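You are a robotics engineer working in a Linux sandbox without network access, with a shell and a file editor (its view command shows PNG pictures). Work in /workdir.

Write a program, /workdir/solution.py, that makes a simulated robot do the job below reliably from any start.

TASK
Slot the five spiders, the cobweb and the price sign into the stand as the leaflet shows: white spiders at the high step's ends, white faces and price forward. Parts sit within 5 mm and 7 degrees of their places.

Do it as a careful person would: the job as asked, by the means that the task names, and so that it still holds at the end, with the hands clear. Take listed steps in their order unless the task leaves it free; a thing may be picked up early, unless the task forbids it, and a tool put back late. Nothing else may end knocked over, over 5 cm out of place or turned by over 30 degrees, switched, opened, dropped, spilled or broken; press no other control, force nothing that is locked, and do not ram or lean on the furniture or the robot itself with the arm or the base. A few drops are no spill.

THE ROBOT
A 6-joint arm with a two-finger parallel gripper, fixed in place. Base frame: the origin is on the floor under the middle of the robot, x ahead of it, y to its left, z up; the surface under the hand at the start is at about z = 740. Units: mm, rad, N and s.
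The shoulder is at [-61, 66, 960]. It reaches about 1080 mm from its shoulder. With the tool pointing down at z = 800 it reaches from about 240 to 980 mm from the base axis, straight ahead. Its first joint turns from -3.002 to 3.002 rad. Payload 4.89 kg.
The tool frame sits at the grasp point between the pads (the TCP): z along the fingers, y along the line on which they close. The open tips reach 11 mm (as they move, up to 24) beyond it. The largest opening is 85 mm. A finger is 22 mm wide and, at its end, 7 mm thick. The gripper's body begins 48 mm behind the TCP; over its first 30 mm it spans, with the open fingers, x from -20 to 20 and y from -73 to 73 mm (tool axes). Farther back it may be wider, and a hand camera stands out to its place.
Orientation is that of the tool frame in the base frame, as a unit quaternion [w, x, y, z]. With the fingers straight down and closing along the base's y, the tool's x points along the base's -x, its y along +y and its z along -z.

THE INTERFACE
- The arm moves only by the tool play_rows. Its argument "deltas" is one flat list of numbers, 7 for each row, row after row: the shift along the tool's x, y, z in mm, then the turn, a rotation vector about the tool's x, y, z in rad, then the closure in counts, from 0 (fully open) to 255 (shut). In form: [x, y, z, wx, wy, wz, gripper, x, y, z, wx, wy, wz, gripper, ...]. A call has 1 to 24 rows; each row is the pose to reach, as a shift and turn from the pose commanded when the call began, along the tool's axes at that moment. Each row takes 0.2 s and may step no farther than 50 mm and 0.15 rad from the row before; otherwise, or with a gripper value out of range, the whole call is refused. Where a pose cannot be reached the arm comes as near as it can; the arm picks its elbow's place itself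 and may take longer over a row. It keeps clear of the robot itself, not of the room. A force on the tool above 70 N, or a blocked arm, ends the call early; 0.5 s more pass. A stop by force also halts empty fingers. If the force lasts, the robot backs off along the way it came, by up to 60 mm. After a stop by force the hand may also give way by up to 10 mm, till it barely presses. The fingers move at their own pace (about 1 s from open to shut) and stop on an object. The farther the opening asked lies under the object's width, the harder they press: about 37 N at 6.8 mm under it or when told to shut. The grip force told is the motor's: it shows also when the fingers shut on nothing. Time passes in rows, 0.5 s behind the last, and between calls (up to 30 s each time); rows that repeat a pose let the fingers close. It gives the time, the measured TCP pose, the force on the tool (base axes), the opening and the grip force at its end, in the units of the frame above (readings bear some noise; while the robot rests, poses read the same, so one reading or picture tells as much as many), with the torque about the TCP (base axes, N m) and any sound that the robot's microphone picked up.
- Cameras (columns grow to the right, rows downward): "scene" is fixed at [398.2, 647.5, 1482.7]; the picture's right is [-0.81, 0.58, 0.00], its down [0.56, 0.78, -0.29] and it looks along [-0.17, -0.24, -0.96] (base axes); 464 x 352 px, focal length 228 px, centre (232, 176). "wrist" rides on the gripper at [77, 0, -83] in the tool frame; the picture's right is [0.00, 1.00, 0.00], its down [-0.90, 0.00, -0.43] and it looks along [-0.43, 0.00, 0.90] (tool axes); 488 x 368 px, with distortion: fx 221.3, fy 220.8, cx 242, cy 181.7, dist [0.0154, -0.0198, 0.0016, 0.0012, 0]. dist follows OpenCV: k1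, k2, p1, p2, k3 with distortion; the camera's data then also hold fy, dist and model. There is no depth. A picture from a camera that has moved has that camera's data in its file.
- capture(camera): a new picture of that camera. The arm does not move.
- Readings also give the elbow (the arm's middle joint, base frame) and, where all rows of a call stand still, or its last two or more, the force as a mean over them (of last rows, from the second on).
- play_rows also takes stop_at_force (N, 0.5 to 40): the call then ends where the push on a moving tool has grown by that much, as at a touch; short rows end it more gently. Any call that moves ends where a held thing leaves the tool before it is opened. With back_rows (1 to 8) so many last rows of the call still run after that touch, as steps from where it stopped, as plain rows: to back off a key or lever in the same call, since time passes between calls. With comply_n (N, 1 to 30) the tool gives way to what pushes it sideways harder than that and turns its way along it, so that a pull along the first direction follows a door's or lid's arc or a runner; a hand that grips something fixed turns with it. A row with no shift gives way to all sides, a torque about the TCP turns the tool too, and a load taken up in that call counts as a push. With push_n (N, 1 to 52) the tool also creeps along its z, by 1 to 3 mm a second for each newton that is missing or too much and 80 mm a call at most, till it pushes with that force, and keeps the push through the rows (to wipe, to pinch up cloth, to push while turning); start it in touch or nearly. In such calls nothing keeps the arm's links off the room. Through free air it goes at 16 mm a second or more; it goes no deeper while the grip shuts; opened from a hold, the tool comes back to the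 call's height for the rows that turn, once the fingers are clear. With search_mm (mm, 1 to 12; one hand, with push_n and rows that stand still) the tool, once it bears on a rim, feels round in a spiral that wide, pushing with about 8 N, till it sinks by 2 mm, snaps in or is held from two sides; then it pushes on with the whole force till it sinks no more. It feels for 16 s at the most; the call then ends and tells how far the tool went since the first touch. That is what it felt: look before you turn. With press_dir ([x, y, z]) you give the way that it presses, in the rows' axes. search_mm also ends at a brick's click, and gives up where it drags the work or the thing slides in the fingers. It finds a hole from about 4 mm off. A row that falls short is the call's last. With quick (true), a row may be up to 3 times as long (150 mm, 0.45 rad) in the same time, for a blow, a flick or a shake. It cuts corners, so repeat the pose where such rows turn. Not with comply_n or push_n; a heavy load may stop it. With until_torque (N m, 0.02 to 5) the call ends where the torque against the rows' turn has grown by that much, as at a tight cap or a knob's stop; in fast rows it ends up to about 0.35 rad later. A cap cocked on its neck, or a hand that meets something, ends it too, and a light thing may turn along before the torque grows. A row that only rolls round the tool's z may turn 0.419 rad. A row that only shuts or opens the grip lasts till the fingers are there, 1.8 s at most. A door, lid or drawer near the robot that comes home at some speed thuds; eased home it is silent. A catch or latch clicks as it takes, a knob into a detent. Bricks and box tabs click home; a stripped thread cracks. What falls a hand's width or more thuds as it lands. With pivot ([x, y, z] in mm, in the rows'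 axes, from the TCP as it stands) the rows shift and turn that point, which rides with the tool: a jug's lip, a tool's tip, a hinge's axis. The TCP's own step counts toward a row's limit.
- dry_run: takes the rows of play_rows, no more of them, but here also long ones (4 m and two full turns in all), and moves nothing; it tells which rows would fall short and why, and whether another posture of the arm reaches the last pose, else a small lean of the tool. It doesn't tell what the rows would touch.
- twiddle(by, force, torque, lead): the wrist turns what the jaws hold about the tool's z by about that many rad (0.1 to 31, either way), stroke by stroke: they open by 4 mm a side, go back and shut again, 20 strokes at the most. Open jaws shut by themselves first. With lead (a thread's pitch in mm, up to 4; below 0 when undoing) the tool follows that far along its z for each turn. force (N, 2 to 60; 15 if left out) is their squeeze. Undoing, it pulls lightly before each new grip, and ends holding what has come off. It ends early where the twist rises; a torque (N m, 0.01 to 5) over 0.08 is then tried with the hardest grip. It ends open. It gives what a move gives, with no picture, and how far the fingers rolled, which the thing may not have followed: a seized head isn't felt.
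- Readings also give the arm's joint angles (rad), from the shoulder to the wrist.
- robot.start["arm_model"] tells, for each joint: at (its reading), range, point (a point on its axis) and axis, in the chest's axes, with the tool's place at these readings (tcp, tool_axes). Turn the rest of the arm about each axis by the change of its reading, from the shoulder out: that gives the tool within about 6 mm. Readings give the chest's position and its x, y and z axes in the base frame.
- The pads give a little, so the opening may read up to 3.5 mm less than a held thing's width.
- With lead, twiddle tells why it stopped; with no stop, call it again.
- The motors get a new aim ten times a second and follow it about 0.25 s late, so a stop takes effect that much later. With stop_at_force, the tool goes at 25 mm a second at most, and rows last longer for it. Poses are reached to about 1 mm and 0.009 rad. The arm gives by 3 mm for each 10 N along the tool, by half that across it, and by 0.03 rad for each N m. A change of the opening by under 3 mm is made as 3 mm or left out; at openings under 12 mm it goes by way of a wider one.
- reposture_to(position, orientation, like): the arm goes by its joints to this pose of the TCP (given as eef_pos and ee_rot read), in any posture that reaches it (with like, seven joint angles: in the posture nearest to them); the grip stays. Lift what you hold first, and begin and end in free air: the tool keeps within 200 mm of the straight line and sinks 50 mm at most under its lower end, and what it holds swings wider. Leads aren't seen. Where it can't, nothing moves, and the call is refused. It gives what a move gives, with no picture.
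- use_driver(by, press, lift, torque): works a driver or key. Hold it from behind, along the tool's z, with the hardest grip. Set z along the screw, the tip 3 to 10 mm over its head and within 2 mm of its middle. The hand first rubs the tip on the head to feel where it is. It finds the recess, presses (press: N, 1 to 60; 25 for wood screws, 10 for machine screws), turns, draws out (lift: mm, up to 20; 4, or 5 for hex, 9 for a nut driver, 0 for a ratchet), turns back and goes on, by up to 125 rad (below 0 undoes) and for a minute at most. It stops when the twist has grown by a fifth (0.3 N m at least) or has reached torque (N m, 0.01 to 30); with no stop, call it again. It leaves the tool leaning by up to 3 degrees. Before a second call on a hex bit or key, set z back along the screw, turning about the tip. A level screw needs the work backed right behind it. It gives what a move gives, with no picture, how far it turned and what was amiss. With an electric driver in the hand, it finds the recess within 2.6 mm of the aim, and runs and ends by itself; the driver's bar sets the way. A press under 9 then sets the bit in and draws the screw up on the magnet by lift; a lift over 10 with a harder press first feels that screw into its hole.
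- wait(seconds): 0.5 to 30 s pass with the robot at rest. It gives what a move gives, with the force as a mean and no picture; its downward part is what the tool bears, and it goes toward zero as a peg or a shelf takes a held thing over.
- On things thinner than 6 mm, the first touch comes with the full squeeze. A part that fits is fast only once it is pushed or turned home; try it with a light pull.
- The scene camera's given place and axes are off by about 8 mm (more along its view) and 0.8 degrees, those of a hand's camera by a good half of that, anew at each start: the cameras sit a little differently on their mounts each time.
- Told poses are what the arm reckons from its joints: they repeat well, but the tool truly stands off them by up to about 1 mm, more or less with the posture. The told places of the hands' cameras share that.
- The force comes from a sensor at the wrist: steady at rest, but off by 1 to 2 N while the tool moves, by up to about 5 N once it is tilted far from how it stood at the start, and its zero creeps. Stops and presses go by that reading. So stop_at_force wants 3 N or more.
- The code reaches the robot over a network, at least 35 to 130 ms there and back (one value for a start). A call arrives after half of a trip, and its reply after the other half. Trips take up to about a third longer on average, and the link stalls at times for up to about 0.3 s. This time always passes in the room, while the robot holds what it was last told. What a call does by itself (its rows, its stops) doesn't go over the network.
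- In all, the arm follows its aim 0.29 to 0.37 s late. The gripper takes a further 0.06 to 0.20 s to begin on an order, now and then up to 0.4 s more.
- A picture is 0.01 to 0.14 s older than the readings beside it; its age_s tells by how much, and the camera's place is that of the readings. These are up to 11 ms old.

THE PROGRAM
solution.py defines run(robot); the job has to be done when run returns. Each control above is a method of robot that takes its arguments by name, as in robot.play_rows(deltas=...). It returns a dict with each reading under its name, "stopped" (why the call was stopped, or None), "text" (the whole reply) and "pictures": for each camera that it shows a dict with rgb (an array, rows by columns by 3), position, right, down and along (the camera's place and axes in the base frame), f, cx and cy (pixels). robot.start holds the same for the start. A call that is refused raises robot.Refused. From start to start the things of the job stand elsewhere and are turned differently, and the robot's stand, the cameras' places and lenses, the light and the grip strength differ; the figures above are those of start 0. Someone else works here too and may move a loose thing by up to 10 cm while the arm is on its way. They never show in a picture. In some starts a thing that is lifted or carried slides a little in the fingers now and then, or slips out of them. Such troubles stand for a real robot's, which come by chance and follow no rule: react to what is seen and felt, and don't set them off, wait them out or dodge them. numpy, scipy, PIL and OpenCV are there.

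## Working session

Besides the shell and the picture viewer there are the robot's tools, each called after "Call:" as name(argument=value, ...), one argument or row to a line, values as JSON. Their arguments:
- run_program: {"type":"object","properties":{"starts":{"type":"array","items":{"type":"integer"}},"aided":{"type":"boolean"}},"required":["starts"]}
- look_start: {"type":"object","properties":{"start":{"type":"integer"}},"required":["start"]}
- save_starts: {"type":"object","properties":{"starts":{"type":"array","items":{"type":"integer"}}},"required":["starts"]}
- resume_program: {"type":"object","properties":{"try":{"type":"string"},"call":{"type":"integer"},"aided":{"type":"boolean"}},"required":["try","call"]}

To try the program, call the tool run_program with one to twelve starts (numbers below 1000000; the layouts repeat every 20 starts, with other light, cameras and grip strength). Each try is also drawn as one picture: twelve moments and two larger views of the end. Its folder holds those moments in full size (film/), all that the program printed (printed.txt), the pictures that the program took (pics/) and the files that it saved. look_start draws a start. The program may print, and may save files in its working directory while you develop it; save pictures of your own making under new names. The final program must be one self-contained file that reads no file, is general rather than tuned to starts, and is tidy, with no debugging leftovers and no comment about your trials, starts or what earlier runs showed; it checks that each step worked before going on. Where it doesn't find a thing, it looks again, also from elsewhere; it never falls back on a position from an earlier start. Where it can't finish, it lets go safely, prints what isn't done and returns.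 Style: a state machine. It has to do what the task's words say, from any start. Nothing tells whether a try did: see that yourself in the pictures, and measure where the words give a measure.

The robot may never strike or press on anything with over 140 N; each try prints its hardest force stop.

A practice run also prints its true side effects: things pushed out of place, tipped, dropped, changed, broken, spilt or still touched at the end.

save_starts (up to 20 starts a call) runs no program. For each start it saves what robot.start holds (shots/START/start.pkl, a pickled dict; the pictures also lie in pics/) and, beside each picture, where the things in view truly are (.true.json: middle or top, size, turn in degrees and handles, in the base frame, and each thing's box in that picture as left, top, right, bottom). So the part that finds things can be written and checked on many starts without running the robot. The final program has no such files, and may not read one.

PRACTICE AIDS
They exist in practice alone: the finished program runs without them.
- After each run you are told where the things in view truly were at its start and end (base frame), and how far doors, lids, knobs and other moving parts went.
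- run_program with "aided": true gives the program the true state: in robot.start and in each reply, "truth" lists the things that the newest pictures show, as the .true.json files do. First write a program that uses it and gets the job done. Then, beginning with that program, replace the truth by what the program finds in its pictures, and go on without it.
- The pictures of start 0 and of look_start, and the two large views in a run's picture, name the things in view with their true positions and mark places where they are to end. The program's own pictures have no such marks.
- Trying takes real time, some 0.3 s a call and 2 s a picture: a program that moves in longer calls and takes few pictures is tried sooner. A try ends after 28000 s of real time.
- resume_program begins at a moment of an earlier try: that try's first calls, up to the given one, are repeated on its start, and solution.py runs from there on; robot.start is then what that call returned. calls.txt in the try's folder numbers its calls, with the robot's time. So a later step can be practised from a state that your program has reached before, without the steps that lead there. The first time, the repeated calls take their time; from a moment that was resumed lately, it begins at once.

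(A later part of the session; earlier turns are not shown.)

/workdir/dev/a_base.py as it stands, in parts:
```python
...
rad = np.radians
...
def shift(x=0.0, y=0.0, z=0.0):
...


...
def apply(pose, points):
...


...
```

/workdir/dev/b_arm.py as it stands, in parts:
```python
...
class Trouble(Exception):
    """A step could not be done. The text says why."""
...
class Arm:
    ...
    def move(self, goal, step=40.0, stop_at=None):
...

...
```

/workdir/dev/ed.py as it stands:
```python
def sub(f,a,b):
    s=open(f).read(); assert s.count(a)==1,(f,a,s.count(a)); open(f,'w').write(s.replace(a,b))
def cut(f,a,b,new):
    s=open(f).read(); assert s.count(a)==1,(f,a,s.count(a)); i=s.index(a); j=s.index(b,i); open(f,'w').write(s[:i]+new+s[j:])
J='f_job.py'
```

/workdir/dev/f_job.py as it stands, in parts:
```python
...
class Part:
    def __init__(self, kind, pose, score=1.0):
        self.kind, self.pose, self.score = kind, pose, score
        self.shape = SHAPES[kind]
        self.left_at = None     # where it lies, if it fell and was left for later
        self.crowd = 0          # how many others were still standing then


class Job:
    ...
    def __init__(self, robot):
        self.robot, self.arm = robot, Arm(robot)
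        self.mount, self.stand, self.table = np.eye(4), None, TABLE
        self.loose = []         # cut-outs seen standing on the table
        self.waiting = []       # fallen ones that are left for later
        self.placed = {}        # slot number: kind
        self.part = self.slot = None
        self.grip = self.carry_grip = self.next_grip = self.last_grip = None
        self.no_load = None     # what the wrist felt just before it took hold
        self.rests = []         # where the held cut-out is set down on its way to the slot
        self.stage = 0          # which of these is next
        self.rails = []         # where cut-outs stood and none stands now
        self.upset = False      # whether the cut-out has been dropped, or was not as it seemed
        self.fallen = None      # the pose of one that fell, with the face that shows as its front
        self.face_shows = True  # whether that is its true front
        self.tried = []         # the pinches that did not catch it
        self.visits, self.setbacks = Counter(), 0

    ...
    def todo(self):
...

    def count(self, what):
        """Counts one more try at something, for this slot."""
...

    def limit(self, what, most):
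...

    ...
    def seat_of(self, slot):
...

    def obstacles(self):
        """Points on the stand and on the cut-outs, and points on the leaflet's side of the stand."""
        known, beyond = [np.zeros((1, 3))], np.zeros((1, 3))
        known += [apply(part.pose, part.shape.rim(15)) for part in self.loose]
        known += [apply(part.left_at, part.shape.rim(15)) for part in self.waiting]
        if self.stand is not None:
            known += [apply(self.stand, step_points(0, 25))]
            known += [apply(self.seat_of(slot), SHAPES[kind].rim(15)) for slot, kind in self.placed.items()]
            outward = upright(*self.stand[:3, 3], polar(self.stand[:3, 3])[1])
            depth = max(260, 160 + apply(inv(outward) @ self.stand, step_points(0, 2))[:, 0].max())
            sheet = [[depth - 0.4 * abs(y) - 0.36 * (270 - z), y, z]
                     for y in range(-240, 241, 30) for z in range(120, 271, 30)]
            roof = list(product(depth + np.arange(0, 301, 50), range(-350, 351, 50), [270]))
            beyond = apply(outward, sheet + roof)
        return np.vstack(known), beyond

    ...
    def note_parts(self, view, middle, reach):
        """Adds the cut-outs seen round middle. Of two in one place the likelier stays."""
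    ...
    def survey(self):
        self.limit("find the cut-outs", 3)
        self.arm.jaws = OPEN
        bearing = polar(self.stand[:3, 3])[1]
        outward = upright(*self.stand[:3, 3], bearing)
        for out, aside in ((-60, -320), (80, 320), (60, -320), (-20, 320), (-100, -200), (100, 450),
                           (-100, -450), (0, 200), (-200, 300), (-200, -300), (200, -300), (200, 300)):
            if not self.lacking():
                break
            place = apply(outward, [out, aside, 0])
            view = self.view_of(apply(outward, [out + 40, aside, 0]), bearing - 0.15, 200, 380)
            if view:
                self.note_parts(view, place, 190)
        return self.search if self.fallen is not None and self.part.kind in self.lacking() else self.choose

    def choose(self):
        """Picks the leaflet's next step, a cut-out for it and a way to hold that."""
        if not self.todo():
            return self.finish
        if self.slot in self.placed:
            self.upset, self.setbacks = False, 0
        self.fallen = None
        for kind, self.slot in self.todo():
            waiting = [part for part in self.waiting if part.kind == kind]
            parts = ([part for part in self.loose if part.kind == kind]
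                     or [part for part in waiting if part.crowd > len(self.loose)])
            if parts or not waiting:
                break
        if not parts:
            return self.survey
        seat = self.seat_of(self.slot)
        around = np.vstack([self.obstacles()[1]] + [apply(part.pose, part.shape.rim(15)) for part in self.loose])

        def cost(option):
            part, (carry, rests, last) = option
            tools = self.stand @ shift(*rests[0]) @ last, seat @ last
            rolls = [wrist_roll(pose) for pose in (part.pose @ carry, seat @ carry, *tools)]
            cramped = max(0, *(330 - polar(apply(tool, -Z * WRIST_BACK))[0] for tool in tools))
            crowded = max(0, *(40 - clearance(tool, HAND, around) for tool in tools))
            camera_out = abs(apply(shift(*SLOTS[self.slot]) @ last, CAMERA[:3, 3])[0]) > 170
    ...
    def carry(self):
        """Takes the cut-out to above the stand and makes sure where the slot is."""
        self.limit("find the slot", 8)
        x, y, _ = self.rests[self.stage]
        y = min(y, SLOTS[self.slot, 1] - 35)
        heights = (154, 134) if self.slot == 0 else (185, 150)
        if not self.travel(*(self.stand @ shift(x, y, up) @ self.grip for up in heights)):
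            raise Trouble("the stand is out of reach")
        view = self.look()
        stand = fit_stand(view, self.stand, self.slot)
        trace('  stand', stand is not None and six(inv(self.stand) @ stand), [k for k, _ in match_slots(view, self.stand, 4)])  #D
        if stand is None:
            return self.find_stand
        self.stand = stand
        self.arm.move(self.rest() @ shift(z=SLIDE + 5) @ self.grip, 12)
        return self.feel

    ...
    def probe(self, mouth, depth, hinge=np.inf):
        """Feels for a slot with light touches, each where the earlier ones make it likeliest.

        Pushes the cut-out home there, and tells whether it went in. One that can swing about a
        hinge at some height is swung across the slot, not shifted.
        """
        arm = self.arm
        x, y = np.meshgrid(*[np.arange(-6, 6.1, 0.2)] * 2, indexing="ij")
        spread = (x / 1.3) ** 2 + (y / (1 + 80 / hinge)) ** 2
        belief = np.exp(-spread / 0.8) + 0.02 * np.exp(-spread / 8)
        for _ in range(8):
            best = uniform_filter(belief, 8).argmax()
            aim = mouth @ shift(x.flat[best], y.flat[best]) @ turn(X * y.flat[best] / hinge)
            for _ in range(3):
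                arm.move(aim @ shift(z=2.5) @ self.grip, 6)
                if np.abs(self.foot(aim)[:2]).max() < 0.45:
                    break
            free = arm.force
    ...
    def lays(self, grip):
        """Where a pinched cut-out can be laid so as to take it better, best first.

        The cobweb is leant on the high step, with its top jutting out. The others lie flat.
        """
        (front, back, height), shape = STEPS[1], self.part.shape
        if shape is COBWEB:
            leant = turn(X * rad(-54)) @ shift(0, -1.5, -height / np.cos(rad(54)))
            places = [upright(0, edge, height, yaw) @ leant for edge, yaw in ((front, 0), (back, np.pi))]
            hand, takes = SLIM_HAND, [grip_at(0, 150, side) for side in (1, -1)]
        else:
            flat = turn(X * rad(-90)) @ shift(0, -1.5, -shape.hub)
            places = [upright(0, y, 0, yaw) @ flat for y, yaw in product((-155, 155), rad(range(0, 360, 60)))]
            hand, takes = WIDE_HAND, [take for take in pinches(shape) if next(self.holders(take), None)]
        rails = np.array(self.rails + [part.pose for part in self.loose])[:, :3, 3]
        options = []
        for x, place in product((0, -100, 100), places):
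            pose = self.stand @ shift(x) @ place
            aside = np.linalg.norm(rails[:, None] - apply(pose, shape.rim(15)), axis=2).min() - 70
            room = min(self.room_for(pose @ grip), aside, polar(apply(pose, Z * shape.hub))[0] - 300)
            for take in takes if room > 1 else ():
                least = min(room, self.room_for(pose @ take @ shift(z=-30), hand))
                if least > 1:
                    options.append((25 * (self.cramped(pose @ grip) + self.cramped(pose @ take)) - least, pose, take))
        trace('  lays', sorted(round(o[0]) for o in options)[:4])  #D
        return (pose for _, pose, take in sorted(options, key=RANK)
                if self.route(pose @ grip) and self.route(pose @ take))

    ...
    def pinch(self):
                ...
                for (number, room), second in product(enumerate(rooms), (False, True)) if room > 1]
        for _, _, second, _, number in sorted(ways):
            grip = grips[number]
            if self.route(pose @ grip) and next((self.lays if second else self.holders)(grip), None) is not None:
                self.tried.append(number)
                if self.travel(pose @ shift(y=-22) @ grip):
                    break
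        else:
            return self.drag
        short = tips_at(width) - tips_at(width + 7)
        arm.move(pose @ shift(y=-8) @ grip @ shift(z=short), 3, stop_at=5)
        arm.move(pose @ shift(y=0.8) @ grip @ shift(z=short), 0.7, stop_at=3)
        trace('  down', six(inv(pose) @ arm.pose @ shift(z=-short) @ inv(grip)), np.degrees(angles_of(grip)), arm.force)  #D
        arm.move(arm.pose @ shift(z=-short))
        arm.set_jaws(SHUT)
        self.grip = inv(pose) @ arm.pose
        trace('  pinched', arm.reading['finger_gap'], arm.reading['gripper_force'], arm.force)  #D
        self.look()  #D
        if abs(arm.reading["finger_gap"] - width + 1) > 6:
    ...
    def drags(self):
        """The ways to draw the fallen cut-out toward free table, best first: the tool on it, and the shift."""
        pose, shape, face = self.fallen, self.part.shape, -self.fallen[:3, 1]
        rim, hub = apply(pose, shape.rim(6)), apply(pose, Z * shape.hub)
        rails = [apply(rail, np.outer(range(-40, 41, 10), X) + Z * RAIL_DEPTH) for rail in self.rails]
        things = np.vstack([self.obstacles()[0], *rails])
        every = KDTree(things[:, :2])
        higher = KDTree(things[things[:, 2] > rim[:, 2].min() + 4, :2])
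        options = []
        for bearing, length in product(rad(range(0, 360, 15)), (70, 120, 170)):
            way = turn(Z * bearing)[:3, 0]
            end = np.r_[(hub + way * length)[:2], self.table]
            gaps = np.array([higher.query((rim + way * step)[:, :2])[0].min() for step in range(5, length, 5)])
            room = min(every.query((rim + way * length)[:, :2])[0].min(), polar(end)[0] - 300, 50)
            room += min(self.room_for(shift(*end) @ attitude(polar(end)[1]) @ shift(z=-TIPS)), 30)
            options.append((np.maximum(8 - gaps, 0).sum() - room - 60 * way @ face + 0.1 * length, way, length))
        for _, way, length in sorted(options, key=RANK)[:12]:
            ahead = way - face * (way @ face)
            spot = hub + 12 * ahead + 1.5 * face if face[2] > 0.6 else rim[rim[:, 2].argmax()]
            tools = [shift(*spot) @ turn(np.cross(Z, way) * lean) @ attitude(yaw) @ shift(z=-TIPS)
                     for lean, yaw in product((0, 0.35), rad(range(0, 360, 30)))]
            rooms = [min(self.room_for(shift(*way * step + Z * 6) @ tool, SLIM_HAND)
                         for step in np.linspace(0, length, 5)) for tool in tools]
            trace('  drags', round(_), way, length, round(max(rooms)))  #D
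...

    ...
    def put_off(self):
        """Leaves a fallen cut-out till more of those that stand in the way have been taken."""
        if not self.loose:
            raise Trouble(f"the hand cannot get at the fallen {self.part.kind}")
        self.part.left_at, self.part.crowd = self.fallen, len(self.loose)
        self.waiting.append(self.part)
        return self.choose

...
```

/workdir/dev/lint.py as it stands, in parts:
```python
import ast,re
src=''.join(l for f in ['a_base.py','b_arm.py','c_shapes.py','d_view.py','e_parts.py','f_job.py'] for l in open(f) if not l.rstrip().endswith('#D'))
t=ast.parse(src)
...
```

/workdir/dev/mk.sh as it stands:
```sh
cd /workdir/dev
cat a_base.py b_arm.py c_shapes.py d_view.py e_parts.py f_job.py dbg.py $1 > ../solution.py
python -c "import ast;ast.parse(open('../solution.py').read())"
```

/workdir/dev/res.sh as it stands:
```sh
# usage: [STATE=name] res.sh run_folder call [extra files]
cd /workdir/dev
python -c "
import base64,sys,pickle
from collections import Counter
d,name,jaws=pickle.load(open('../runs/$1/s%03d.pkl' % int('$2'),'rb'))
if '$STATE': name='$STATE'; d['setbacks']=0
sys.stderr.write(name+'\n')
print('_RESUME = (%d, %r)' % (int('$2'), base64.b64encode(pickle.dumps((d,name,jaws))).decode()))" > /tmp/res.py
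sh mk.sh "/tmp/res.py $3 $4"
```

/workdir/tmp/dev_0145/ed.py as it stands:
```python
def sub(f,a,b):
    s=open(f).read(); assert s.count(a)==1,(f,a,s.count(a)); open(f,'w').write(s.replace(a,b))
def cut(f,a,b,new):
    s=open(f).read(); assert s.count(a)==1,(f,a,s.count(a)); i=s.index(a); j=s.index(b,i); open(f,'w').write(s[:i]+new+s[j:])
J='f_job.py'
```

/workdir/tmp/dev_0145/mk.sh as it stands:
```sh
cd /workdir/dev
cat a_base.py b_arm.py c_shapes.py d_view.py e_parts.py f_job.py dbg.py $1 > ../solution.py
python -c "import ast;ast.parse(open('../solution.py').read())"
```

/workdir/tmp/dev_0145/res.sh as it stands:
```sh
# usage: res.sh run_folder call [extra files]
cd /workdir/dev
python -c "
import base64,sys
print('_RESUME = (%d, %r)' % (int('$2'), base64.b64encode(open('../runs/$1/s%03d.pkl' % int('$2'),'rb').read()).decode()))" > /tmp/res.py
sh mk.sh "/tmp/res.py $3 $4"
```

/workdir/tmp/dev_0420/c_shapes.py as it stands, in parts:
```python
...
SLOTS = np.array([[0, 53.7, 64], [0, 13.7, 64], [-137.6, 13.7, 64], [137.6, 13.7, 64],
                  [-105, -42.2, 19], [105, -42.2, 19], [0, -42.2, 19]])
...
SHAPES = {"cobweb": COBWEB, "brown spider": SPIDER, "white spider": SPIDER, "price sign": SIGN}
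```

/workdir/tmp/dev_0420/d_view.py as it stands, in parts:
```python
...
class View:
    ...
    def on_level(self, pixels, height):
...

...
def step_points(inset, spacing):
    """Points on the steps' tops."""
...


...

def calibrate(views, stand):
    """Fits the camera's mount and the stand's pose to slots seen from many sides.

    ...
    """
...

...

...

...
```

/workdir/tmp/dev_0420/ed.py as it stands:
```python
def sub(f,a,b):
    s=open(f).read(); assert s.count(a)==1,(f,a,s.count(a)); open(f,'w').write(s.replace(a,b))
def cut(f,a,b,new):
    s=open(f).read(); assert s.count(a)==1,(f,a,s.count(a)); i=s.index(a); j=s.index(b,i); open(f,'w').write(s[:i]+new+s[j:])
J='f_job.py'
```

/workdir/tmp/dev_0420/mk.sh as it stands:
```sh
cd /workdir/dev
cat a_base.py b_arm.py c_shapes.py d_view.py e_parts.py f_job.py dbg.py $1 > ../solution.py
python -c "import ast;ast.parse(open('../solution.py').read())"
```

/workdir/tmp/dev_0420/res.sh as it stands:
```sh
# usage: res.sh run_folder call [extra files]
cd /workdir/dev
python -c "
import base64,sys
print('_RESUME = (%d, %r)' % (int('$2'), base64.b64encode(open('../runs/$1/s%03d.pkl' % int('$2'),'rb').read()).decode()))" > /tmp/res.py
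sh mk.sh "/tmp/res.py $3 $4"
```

View /tmp/o.png

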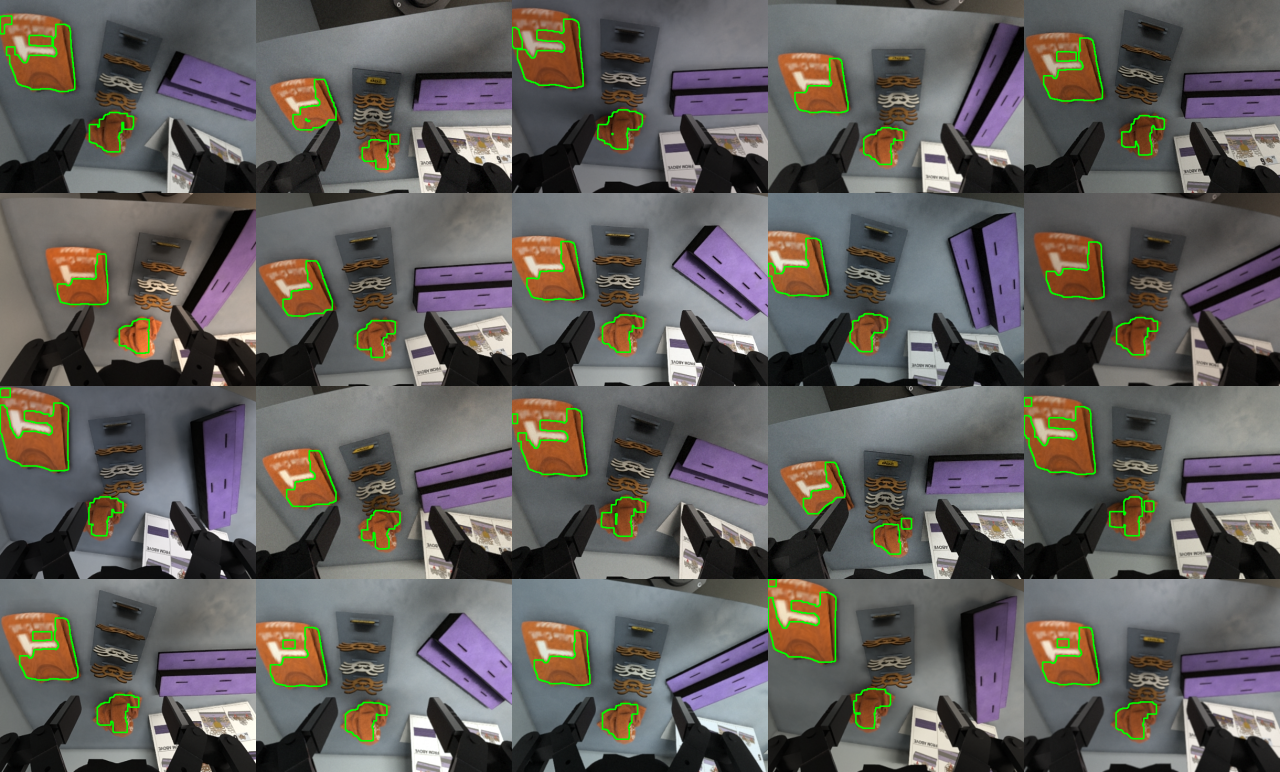

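```bash
cd /workdir/dev; PYTHONPATH=. python - <<'E'
from ed import *
sub('d_view.py','''def calibrate(views, stand):''','''def spot_cloth(view, table):
    """Points within the orange shirts that a picture shows."""
    cloth = cv2.morphologyEx(np.uint8(view.red > 0.55), cv2.MORPH_OPEN, np.ones((17, 17)))
    pixels = 10 * np.argwhere(cloth[::10, ::10].T)
    return view.on_level(pixels, table + 45) - Z * 20 if len(pixels) else np.zeros((0, 3))


def calibrate(views, stand):''')
sub(J,'''        self.placed = {}        # slot number: kind
''','''        self.placed = {}        # slot number: kind
        self.cloth = np.zeros((1, 3))
''')
sub(J,'''        """Points on the stand and on the cut-outs, and points on the leaflet's side of the stand."""
        known, beyond = [np.zeros((1, 3))], np.zeros((1, 3))
''','''        """Points on the shirts, the cut-outs and the stand, and points on the leaflet's side of the stand."""
        known, beyond = [self.cloth], np.zeros((1, 3))
''')
sub(J,'''                self.note_parts(view, place, 190)
''','''                self.note_parts(view, place, 190)
                self.cloth = max(self.cloth, spot_cloth(view, self.table), key=len)
''')
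sub(J,'''        else:
            return self.drag
        short''','''        else:
            near = any(np.linalg.norm((part.pose - pose)[:2, 3]) < 170 for part in self.loose)
            return self.put_off if near else self.drag
        short''')
sub(J,"product(rad(range(0, 360, 15)), (70, 120, 170))","product(rad(range(0, 360, 15)), (50, 85, 120))")
E
STATE=pinch sh res.sh 041_start124 94
```

```text
pinch
```

Call:
resume_program(
  try="041_start124",
  call=94,
  aided=true,
)

```text
start 124: the program ran to its end; ended at 3786 s after 2065 calls; force stops 0; side effects: none; picture: runs/048_start124/film.png
truly, at the start (base frame, mm): stepped display stand middle [395.0, 449.0, 772.0], turned -43.0 degrees; brown display spider middle [54.0, 630.0, 803.0], turned -46.0 degrees; brown display spider middle [532.0, 124.0, 803.0], turned -60.0 degrees; brown display spider middle [635.0, 185.0, 803.0], turned -60.0 degrees; white display spider middle [97.0, 671.0, 803.0], turned -46.0 degrees; white display spider middle [583.0, 154.0, 803.0], turned -60.0 degrees; cobweb cutout middle [139.0, 711.0, 836.0], turned -46.0 degrees; price sign middle [480.0, 93.0, 782.0], turned -60.0 degrees
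truly, at the end (base frame, mm): stepped display stand middle [395.0, 449.0, 772.0], turned -43.0 degrees; brown display spider middle [289.0, 490.0, 799.0], turned -43.0 degrees; brown display spider middle [532.0, 124.0, 803.0], turned -60.0 degrees; brown display spider middle [404.0, 460.0, 844.0], turned -43.0 degrees; white display spider middle [303.0, 553.0, 844.0], turned -43.0 degrees; white display spider middle [506.0, 366.0, 844.0], turned -43.0 degrees; cobweb cutout middle [359.0, 378.0, 776.0], turned 125.0 degrees; price sign middle [481.0, 94.0, 782.0], turned -60.0 degrees; spider and price board middle [558.0, 140.0, 751.0], turned -60.0 degrees; spider and cobweb board middle [76.0, 651.0, 751.0], turned -46.0 degrees; spider leaflet middle [590.0, 656.0, 873.0], turned -35.0 degrees
search: too many tries to find what was dropped
lay_down: it slipped out of the fingers
search: too many tries to find what was dropped
search: too many tries to find what was dropped
search: too many tries to find what was dropped
Not done: no cobweb is in slot 1.
Not done: no brown spider is in slot 6.
Not done: no price sign is in slot 7.
```

```bash
cd /workdir/runs; cat > ../dev/sl.sh <<'E'
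grep -v '^  \[v\|cand\|dry \|holders\|peck\|parts \[\|^> \(size_up\|take_by\|note_drop\|search\|check\|release\|insert\|grasp\|sight\|draw_out\|feel\|regrip\|carry\|choose\)\|  hold \|  pull \|  stand \|feel early\|  push \|released\|  sight' /workdir/runs/$1/log.txt | sed 's/array//g; s/  */ /g; s/ from \[.*//' | cut -c1-${W:-150}
E
sh ../dev/sl.sh 048_start124 | head -130
```

```text
> pinch 0 t 204.5 call 94
 rooms [0. 0. 0. 0. 0. 0. 0. 0. 0. 0. 0.]
> put_off 0 t 204.5 call 94
 chose brown spider [635.83 184.24] [95. 1.7 64. ] [45. 0. 32.] [ -0. -45. 0.] roll [1.13 1.43 0.88]
 seated 1 0.89 [-0.68 0. 0.58 -0.19 0.23 -0. ] True T [-0.8 0.5 0.5] yaw -0.4 tilt 90 h 99.0
 chose cobweb [141.27 711.69] [ 0. 41.7 64. ] [ 0. 0. 98.] [180. -0. 0.] roll [-1.06 -1.7 -1.7 ]
 FELL 0.9 (([-18.41, 729.4 , 753.82]), ([ 8.21, 98.16])) [([-19.0, 730.0, 756.0], -90.0, 170)]
 close 0.87 [ 0.51 -2.45 -0.14 -1.05 -0.19 -0.11] tilt [ 9.24 99.2 ] middle [-18.39 729.65 754.77]
> pinch 0 t 342.8 call 168
 rooms [0. 0. 0. 0. 0. 0. 0. 0. 0. 0. 0.]
> put_off 0 t 342.8 call 168
 chose white spider [ 97.47 670.17] [-137.6 1.7 64. ] [ 0. 0. 24.] [180. -0. 0.] roll [-1.02 -1.47 -1.47]
 seated 2 0.86 [-0.71 0. 1.18 0.41 0.51 0. ] True T [-1.2 0.7 0.5] yaw -0.4 tilt 90 h 99.0
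 chose cobweb [141.27 711.69] [ 0. 41.7 64. ] [ 0. 0. 98.] [180. -0. 0.] roll [-1.06 -1.7 -1.7 ]
 FELL 0.9 (([-18.32, 729.63, 754.13]), ([ 8.26, 98.23])) [([-19.0, 730.0, 756.0], -90.0, 170)]
 close 0.88 [ 0.19 -2.41 0.15 -1.13 -0.18 0.03] tilt [ 9.4 99.36] middle [-18.56 729.57 754.89]
> pinch 0 t 455.3 call 231
 rooms [ 0. 0. 0. 0. 0. 0. 7. 7. 19. 19. 18.]
 lays []
 lays [23, 23]
 lays []
 lays [23, 23, 23, 23]
 lays []
> put_off 0 t 455.3 call 289
 chose white spider [583.48 153.69] [137.6 1.7 64. ] [ 0. 0. 24.] [-0. -0. 0.] roll [1.08 1.2 1.2 ]
 seated 3 0.89 [-0.82 0. 1.12 0.01 0.48 0. ] True T [-0.2 0.5 0.5] yaw -0.5 tilt 90 h 99.0
 chose cobweb [141.27 711.69] [ 0. 41.7 64. ] [ 0. 0. 98.] [180. -0. 0.] roll [-1.06 -1.7 -1.7 ]
 FELL 0.9 (([-18.4 , 729.17, 754.19]), ([ 8.21, 98.17])) [([-19.0, 730.0, 756.0], -90.0, 170)]
 close 0.88 [ 0.65 -2.43 0.08 -1.15 -0.2 -0.02] tilt [ 9.36 99.32] middle [-18.57 729.55 754.94]
> pinch 0 t 593.7 call 353
 rooms [ 0. 0. 0. 0. 0. 0. 7. 7. 19. 19. 17.]
 lays []
 lays [23, 23]
 lays []
 lays []
 lays [23, 23, 23, 23]
> put_off 0 t 593.7 call 411
 chose brown spider [ 54.41 629.5 ] [-105. -59. 19.] [27. 0. 56.] [180. -0. 0.] roll [-0.97 -1.52 -1.57]
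 seated 4 0.89 [ 0.61 -0. 0.98 0.04 -0.49 0. ] True T [-0.7 0.2 0.5] yaw 0.5 tilt 90 h 99.0
 chose cobweb [141.27 711.69] [ 0. 41.7 64. ] [ 0. 0. 98.] [180. -0. 0.] roll [-1.06 -1.7 -1.7 ]
 FELL 0.89 (([-18.25, 729.51, 753.98]), ([ 8.35, 98.31])) [([-19.0, 730.0, 756.0], -89.0, 170)]
 close 0.88 [ 0.47 -2.5 0.03 -1.06 -0.18 -0.02] tilt [ 9.4 99.36] middle [-18.4 729.74 754.95]
> pinch 0 t 733.6 call 481
 rooms [48. 23. 54. 49. 55. 55. 59. 59. 56. 56. 17.]
 lays [23, 23, 23, 23]
 down [-0. 1.04 -0.25 0.1 0.09 -0.08] [90. 60. 0.] [ 1. -0.5 -0.1]
 pinched 35.9 33.7 [ 0.6 -0.3 -0.5]
> lay_down 0 t 757.3 call 504
 lays [23, 23, 23, 23]
 propped [ 0. -1.16 1.3 -0.14 -0.16 -0.01] [ 0.2 -1.6 0.8] T [ 0.2 -24.2 -4.1] yaw 179.5 tilt 127 h 135.0
 FELL 0.96 (([359.89, 378.35, 774.17]), ([24.89, 65.82])) [([359.0, 379.0, 776.0], 124.0, 155)]
 close 0.93 [-0.22 -0.81 0.19 -0.13 0.06 0.27] tilt [24.82 65.96] middle [359.79 378.36 774.82]
> pinch 0 t 840.6 call 541
 rooms [ 28. -13. 26. -14. 24. -17. -3. -14. -36. -10. -7.]
 lays [23, 23, 23, 23]
 down [-0.45 -0.81 -0.08 -0.11 -0.15 -0.06] [90. 60. 0.] [-0.1 -1.1 1.2]
 pinched 35.9 34.8 [-0.5 -1.2 0.4]
> lay_down 0 t 863.0 call 557
 lays [23, 23, 23, 23]
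 propped [-0.14 0.4 -0.36 0.05 -0.08 -0.38] [-0.7 -1.3 0.7] T [ 0.2 -24.2 -2.4] yaw 179.5 tilt 127 h 136.0
 FELL 0.96 (([359.14, 373.26, 773.55]), ([24.33, 66.34])) [([359.0, 374.0, 775.0], 125.0, 156)]
 close 0.93 [-0.49 -0.84 0.07 -0.19 0.06 0.24] tilt [24.2 66.54] middle [358.8 373.47 774.13]
> pinch 0 t 937.9 call 593
 rooms [ 29. -11. 27. -12. 24. -15. -6. -16. -35. -13. -9.]
 lays [23, 23, 23, 23]
 down [-0.89 -0.79 0.02 -0.22 0.18 0.01] [90. 60. 0.] [-0.6 -1.1 0.6]
 pinched 35.9 34.8 [-0.4 -1.3 0.3]
> lay_down 0 t 960.1 call 609
 lays [23, 23, 23, 23]
 propped [ 0.21 0.78 -0.35 -0.04 -0.13 -0.13] [-0.1 -0.7 0.4] T [ 0.9 -24.6 -3. ] yaw -179.5 tilt 127 h 135.0
 FELL 0.96 (([359.11, 372.93, 773.41]), ([24.24, 66.29])) [([359.0, 374.0, 775.0], 126.0, 156)]
 close 0.92 [-0.27 -0.96 0.08 -0.1 0.09 0.26] tilt [24.2 66.4] middle [358.86 372.85 774.21]
> pinch 0 t 1034.4 call 645
 rooms [ 29. -9. 27. -10. 25. -12. -8. -15. -35. -16. -12.]
 lays [23, 23, 23, 23]
 down [ 0.46 -0.38 0.57 0.1 0.26 -0.16] [90. 60. 0.] [-1.3 -1.5 0.8]
 pinched 35.9 34.8 [-0.9 -1.5 -0.1]
> lay_down 0 t 1056.5 call 661
 lays [23, 23, 23, 23]
 propped [ 0.07 0.27 -0.38 -0.41 0.14 0.05] [-0.1 -1.2 -0.3] T [ 0.9 -23.8 -3.6] yaw -179.5 tilt 127 h 135.0
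TROUBLE search too many tries to find what was dropped
> back_off 0 t 1075.9 call 671
> survey 0 t 1077.6 call 673
 FELL 0.96 (([363.37, 380.83, 775.3 ]), ([25.57, 65. ])) [([363.0, 382.0, 777.0], 126.0, 155)]
 close 0.93 [-0.28 -0.57 -0.06 -0.11 0.06 0.3 ] tilt [25.52 65.12] middle [363.09 380.83 775.65]
> pinch 0 t 1252.5 call 776
 rooms [ 29. -10. 26. -11. 24. -14. -5. -16. -38. -15. -11.]
 lays [23, 23, 23, 23]
 down [-0.26 -0.93 0.32 0.06 0.03 0.31] [90. 60. 0.] [-1. -1.1 0.8]
 pinched 35.9 32.9 [-1. -1.6 -0.1]
> lay_down 0 t 1275.3 call 792
 lays [23, 23, 23, 23]
 propped [ 0.28 0.45 -0.35 0.04 -0.02 -0.08] [-0.5 -0.8 0.2] T [ 0.9 -23.8 -3.6] yaw 179.5 tilt 127 h 135.0
 FELL 0.96 (([360.13, 377.14, 774.07]), ([24.82, 65.74])) [([360.0, 378.0, 776.0], 126.0, 155)]
 close 0.93 [-0.47 -0.93 0.16 -0.2 0.09 0.37] tilt [24.7 65.95] middle [359.87 377.31 774.75]
> pinch 0 t 1350.3 call 828
 rooms [ 29. -11. 27. -12. 24. -14. -3. -17. -36. -14. -11.]
 lays [23, 23, 23, 23]
 down [ 0.51 -0.64 0.27 0.37 -0.08 -0.15] [90. 60. 0.] [-1.3 -1.5 -0.3]
 pinched 35.9 34.4 [-1.2 -1.4 0.4]
> lay_down 0 t 1372.1 call 844
 lays [23, 23, 23, 23]
 propped [-0.41 -0.12 -1.02 0.1 0.11 0.02] [-0.3 -1.4 0.1] T [ 0.9 -23.8 -3.6] yaw -179.5 tilt 127 h 134.0
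 FELL 0.96 (([353.33, 368.08, 771.85]), ([23.17, 67.8 ])) [([353.0, 369.0, 774.0], 129.0, 157)]
 close 0.93 [-0.33 -1. 0.1 -0.16 0.08 0.31] tilt [23.11 67.96] middle [353.09 368.05 772.62]
> pinch 0 t 1445.9 call 880
 rooms [ 27. -2. 26. -2. 18. -4. -22. -22. -32. -10. -16.]
 lays [23, 23, 23, 23]
 down [ 0.13 -1.21 0.31 0.05 0.44 0.22] [90. 60. 0.] [-1. -1.3 0.3]
 pinched 35.9 34.9 [-1. -1.4 0.2]
> lay_down 0 t 1467.0 call 896
 lays [23, 23, 23, 23]
DROP cobweb lay_down 1482.5 moved [ 187.24 -336.83 -11.55]
 FELL 0.94 (([338.97, 354.07, 753.38]), ([ 9.29, 81.33])) [([338.0, 355.0, 755.0], 156.0, 171)]
 close 0.94 [-0.26 0.15 0.07 0.38 0. 0.3 ] tilt [ 9.54 80.95] middle [338.71 354.2 753.78]
> pinch 0 t 1537.6 call 930
 rooms [ 27. 23. 30. 30. 30. 30. -14. -14. -65. -65. -79.]
 lays [23, 23, 23, 23]
 down [-0.04 -1.14 -0.11 0.26 -0.31 0.04] [90. 60. 0.] [-0.7 -1.9 0.5]
 pinched 35.9 35.2 [-0.8 -2. -0.1]
> lay_down 0 t 1561.1 call 949
 lays [23, 23, 23, 23]
 propped [ 0.32 0.7 0.22 -0.09 0.1 -0.15] [-0.4 -1.4 0.6] T [ -0.5 -24.6 -2.9] yaw -179.5 tilt 127 h 135.0
 FELL 0.96 (([362.32, 378.49, 774.57]), ([25.16, 65.54])) [([362.0, 379.0, 776.0], 124.0, 155)]
 close 0.93 [-0.11 -0.88 0.38 -0.11 0.05 0.45] tilt [25.17 65.65] middle [362.38 378.48 775.39]
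> pinch 0 t 1637.8 call 985
 rooms [ 28. -12. 26. -14. 24. -17. -4. -14. -37. -11. -7.]
 lays [23, 23, 23, 23]
 down [ 0.14 -0.9 0.31 -0.02 0.28 0.07] [90. 60. 0.] [-1.5 -1.4 0.4]
 pinched 35.9 34.0 [-0.8 -1.6 0.4]
```

View /workdir/runs/048_start124/film.png

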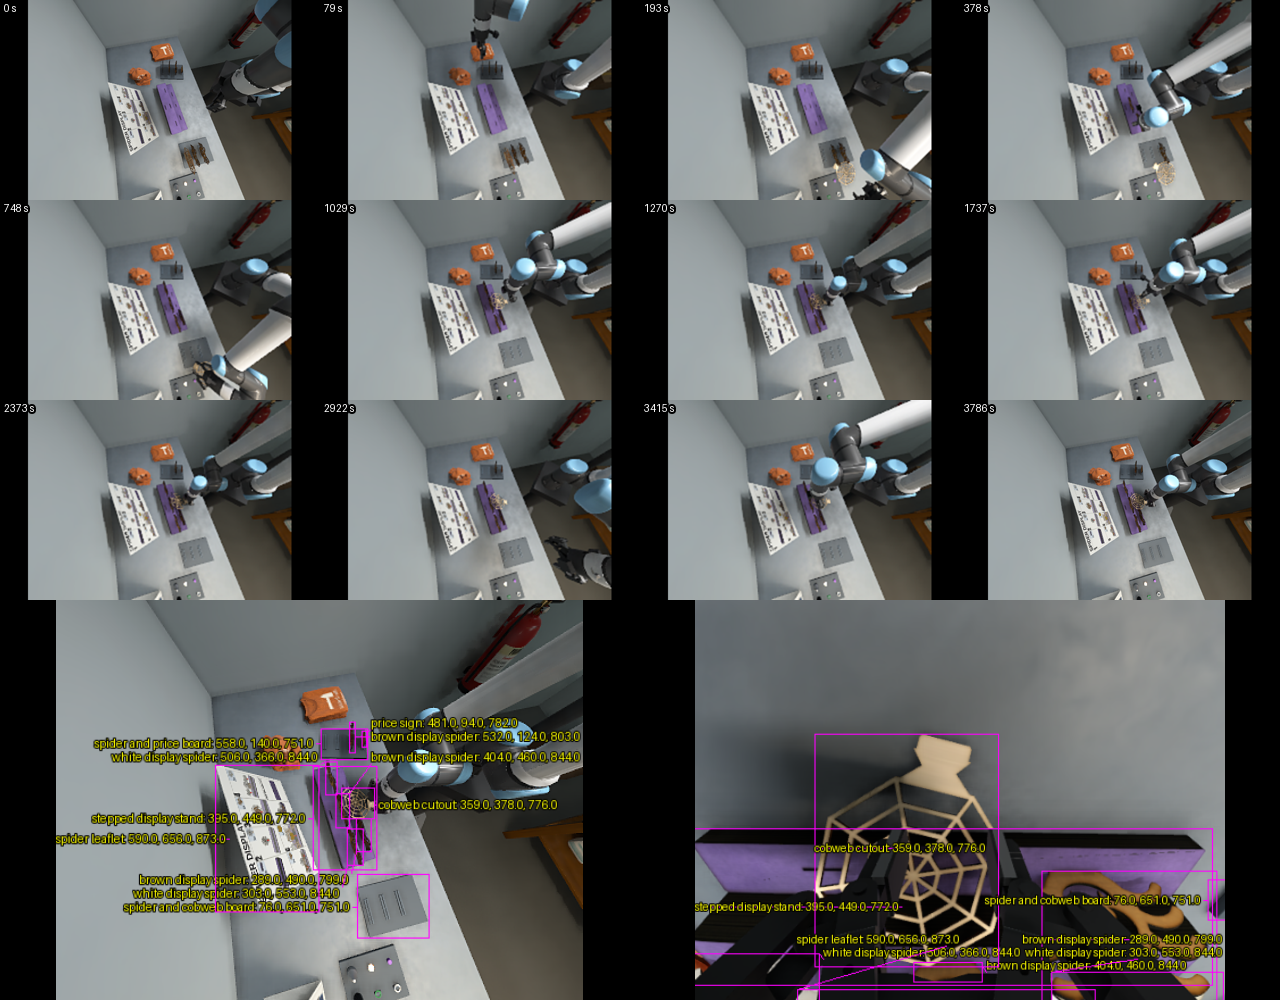

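```bash
cd /workdir/dev; PYTHONPATH=. python - <<'E'
from ed import *
sub(J,'''        self.crowd = 0          # how many others were still standing then
''','''
    def stands_by(self, pose):
        return np.linalg.norm((self.pose - pose)[:2, 3]) < 170
''')
cut(J,'''        for kind, self.slot in self.todo():
            waiting =''','''        if not parts:
            return self.survey''','''        in_way = [part for part in self.loose if any(part.stands_by(other.left_at) for other in self.waiting)]
        for kind, self.slot in self.todo():
            # What stands in the way of a fallen one goes first, but for the two slots that need the most room.
            groups = (in_way, self.loose, self.waiting)[:3 if not in_way else 2 if self.slot < 2 else 1]
            parts = next(filter(None, ([part for part in group if part.kind == kind] for group in groups)), None)
            if parts or not in_way:
                break
''')
sub(J,'''            near = any(np.linalg.norm((part.pose - pose)[:2, 3]) < 170 for part in self.loose)
            return self.put_off if near else self.drag
''','''            return self.put_off if any(part.stands_by(pose) for part in self.loose) else self.drag
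''')
sub(J,'''        arm = self.arm
        if self.count("drag") > 2:
            return self.put_off
''','''        self.limit("get at the fallen cut-out", 3)
        arm = self.arm
''')
sub(J,'''        else:
            return self.put_off
        if arm.move(shift(z=-8)''','''        else:
            raise Trouble(f"the hand cannot get at the fallen {self.part.kind}")
        if arm.move(shift(z=-8)''')
cut(J,'''        """Leaves a fallen cut-out till more''','''        self.waiting.append''','''        """Leaves a fallen cut-out till those that stand in the way have been taken."""
        self.part.left_at = self.fallen
''')
sub(J,'''        rails = np.array(self.rails + [part.pose for part in self.loose])[:, :3, 3]
        options = []
        for x, place in product((0, -100, 100), places):
            pose = self.stand @ shift(x) @ place
            aside = np.linalg.norm(rails[:, None] - apply(pose, shape.rim(15)), axis=2).min() - 70
''','''        rails = KDTree(np.array(self.rails + [part.pose for part in self.loose])[:, :3, 3])
        placed = KDTree(np.vstack([np.zeros(3), *self.placed_rims()])[:, :2])
        options = []
        for x, place in product((0, -100, 100, -140, 140), places):
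            pose = self.stand @ shift(x) @ place
            rim = apply(pose, shape.rim(8))
            aside = min(rails.query(rim)[0].min() - 70, 3 * (placed.query(rim[:, :2])[0].min() - 8))
''')
sub(J,'''            known += [apply(self.stand, step_points(0, 25))]
            known += [apply(self.seat_of(slot), SHAPES[kind].rim(15)) for slot, kind in self.placed.items()]
''','''            known += [apply(self.stand, step_points(0, 25)), *self.placed_rims()]
''')
sub(J,'''    def obstacles(self):''','''    def placed_rims(self):
        return [apply(self.seat_of(slot), SHAPES[kind].rim(15)) for slot, kind in self.placed.items()]

    def obstacles(self):''')
sub(J,'''        y = min(y, SLOTS[self.slot, 1] - 35)
''','''        y = y + 47 if self.slot == 0 and 1 in self.placed else min(y, SLOTS[self.slot, 1] - 35)
''')
E
grep -n "crowd\b" f_job.py; cat t_lay2.py | head -40; grep '^> ' ../runs/048_start124/log.txt | sed -n 1,6p
```

```text
exec(open('load.py').read())
def job_at(run, state, nth=0):
    ls=[l.split() for l in open('../runs/%s/log.txt'%run) if l.startswith('> '+state+' ')]
    d,name,jaws=pickle.load(open('../runs/%s/s%03d.pkl'%(run,int(ls[nth][-1])),'rb'))
    class R: start={}
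    j=Job(R)
    def live(v):
        if isinstance(v,tuple) and len(v)==3 and isinstance(v[0],str) and v[0]=='PART':
            p=Part(v[2]['kind'],v[2]['pose']); return p
        if isinstance(v,list): return [live(x) for x in v]
        return v
    j.__dict__.update({k:live(v) for k,v in d.items()}); j.route=lambda p: True
    return j
if __name__=='__main__':
  for run in ('040_start101','040_start106'):
    j=job_at(run,'pinch'); print(run,j.stand[:3,3],np.degrees(yaw_of(j.stand)),'fallen',j.fallen[:3,3],j.fallen[:3,2])
    G=pinches(COBWEB); print([round(j.room_for(j.fallen@g)) for g in G])
    (front, back, height) = STEPS[1]; shape=COBWEB
    leant = turn(X * rad(-54)) @ shift(0, -1.5, -height / np.cos(rad(54)))
    places = [upright(0, edge, height, yaw) @ leant for edge, yaw in ((front, 0), (back, np.pi))]
    rails = np.array(j.rails + [part.pose for part in j.loose])[:, :3, 3]
    for x, place in product((0, -100, 100), places):
        pose = j.stand @ shift(x) @ place
        aside = np.linalg.norm(rails[:, None] - apply(pose, shape.rim(15)), axis=2).min() - 70
        print(x,[round(j.room_for(pose@g)) for g in G],round(aside),round(polar(apply(pose, Z * shape.hub))[0] - 300),[round(j.room_for(pose@grip_at(0,150,s)@shift(z=-30),SLIM_HAND)) for s in (1,-1)])
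> pinch 0 t 204.5 call 94
> put_off 0 t 204.5 call 94
> choose 0 t 204.5 call 94
> sight 1 t 204.5 call 97
> grasp 1 t 218.7 call 102
> draw_out 1 t 229.6 call 107
```

```bash
cd /workdir/dev; PYTHONPATH=. python - <<'E'
from ed import *
cut(J,'''        in_way = [part for part in self.loose if any''','''        seat = self.seat_of(self.slot)
        around''','''        kind, self.slot, parts = self.next_step()
        if not parts:
            return self.survey
''')
sub(J,'''    def choose(self):
        """Picks the leaflet's next step, a cut-out for it and a way to hold that."""
''','''    def next_step(self):
        """The leaflet's next kind and slot, and the cut-outs for it.

        What stands in the way of a fallen one goes first, once the two slots that need the most room are done.
        """
        in_way = [part for part in self.loose if any(part.stands_by(other.left_at) for other in self.waiting)]
        for kind, slot in self.todo():
            first, spare, fallen = ([part for part in group if part.kind == kind]
                                    for group in (in_way, self.loose, self.waiting))
            if not in_way:
                return kind, slot, spare or fallen
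            if first or (spare and slot < 2):
                return kind, slot, first or spare
        return kind, slot, []

    def choose(self):
        """Picks the next step, a cut-out for it and a way to hold that."""
''')
E
STATE=pinch sh res.sh 041_start124 94
```

```text
pinch
```

Call:
resume_program(
  try="041_start124",
  call=94,
  aided=true,
)

```text
start 124: the program ran to its end; ended at 800 s after 359 calls; force stops 0; side effects: none; picture: runs/049_start124/film.png
truly, at the start (base frame, mm): stepped display stand middle [395.0, 449.0, 772.0], turned -43.0 degrees; brown display spider middle [54.0, 630.0, 803.0], turned -46.0 degrees; brown display spider middle [532.0, 124.0, 803.0], turned -60.0 degrees; brown display spider middle [635.0, 185.0, 803.0], turned -60.0 degrees; white display spider middle [97.0, 671.0, 803.0], turned -46.0 degrees; white display spider middle [583.0, 154.0, 803.0], turned -60.0 degrees; cobweb cutout middle [139.0, 711.0, 836.0], turned -46.0 degrees; price sign middle [480.0, 93.0, 782.0], turned -60.0 degrees
truly, at the end (base frame, mm): stepped display stand middle [395.0, 449.0, 772.0], turned -43.0 degrees; brown display spider middle [405.0, 459.0, 844.0], turned -43.0 degrees; brown display spider middle [443.0, 347.0, 799.0], turned -43.0 degrees; brown display spider middle [289.0, 489.0, 799.0], turned -43.0 degrees; white display spider middle [303.0, 553.0, 844.0], turned -43.0 degrees; white display spider middle [506.0, 366.0, 844.0], turned -43.0 degrees; cobweb cutout middle [431.0, 489.0, 877.0], turned 137.0 degrees; price sign middle [366.0, 418.0, 778.0], turned -42.0 degrees; spider and price board middle [558.0, 139.0, 751.0], turned -60.0 degrees; spider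 leaflet middle [590.0, 657.0, 873.0], turned -34.0 degrees; spider and cobweb board middle [77.0, 652.0, 751.0], turned -47.0 degrees
All seven cut-outs are in their slots.
```

```bash
cd /workdir/dev; sh mk.sh; cp -r /workdir/dev /workdir/tmp/dev_0650
```

```text
(no output)
```

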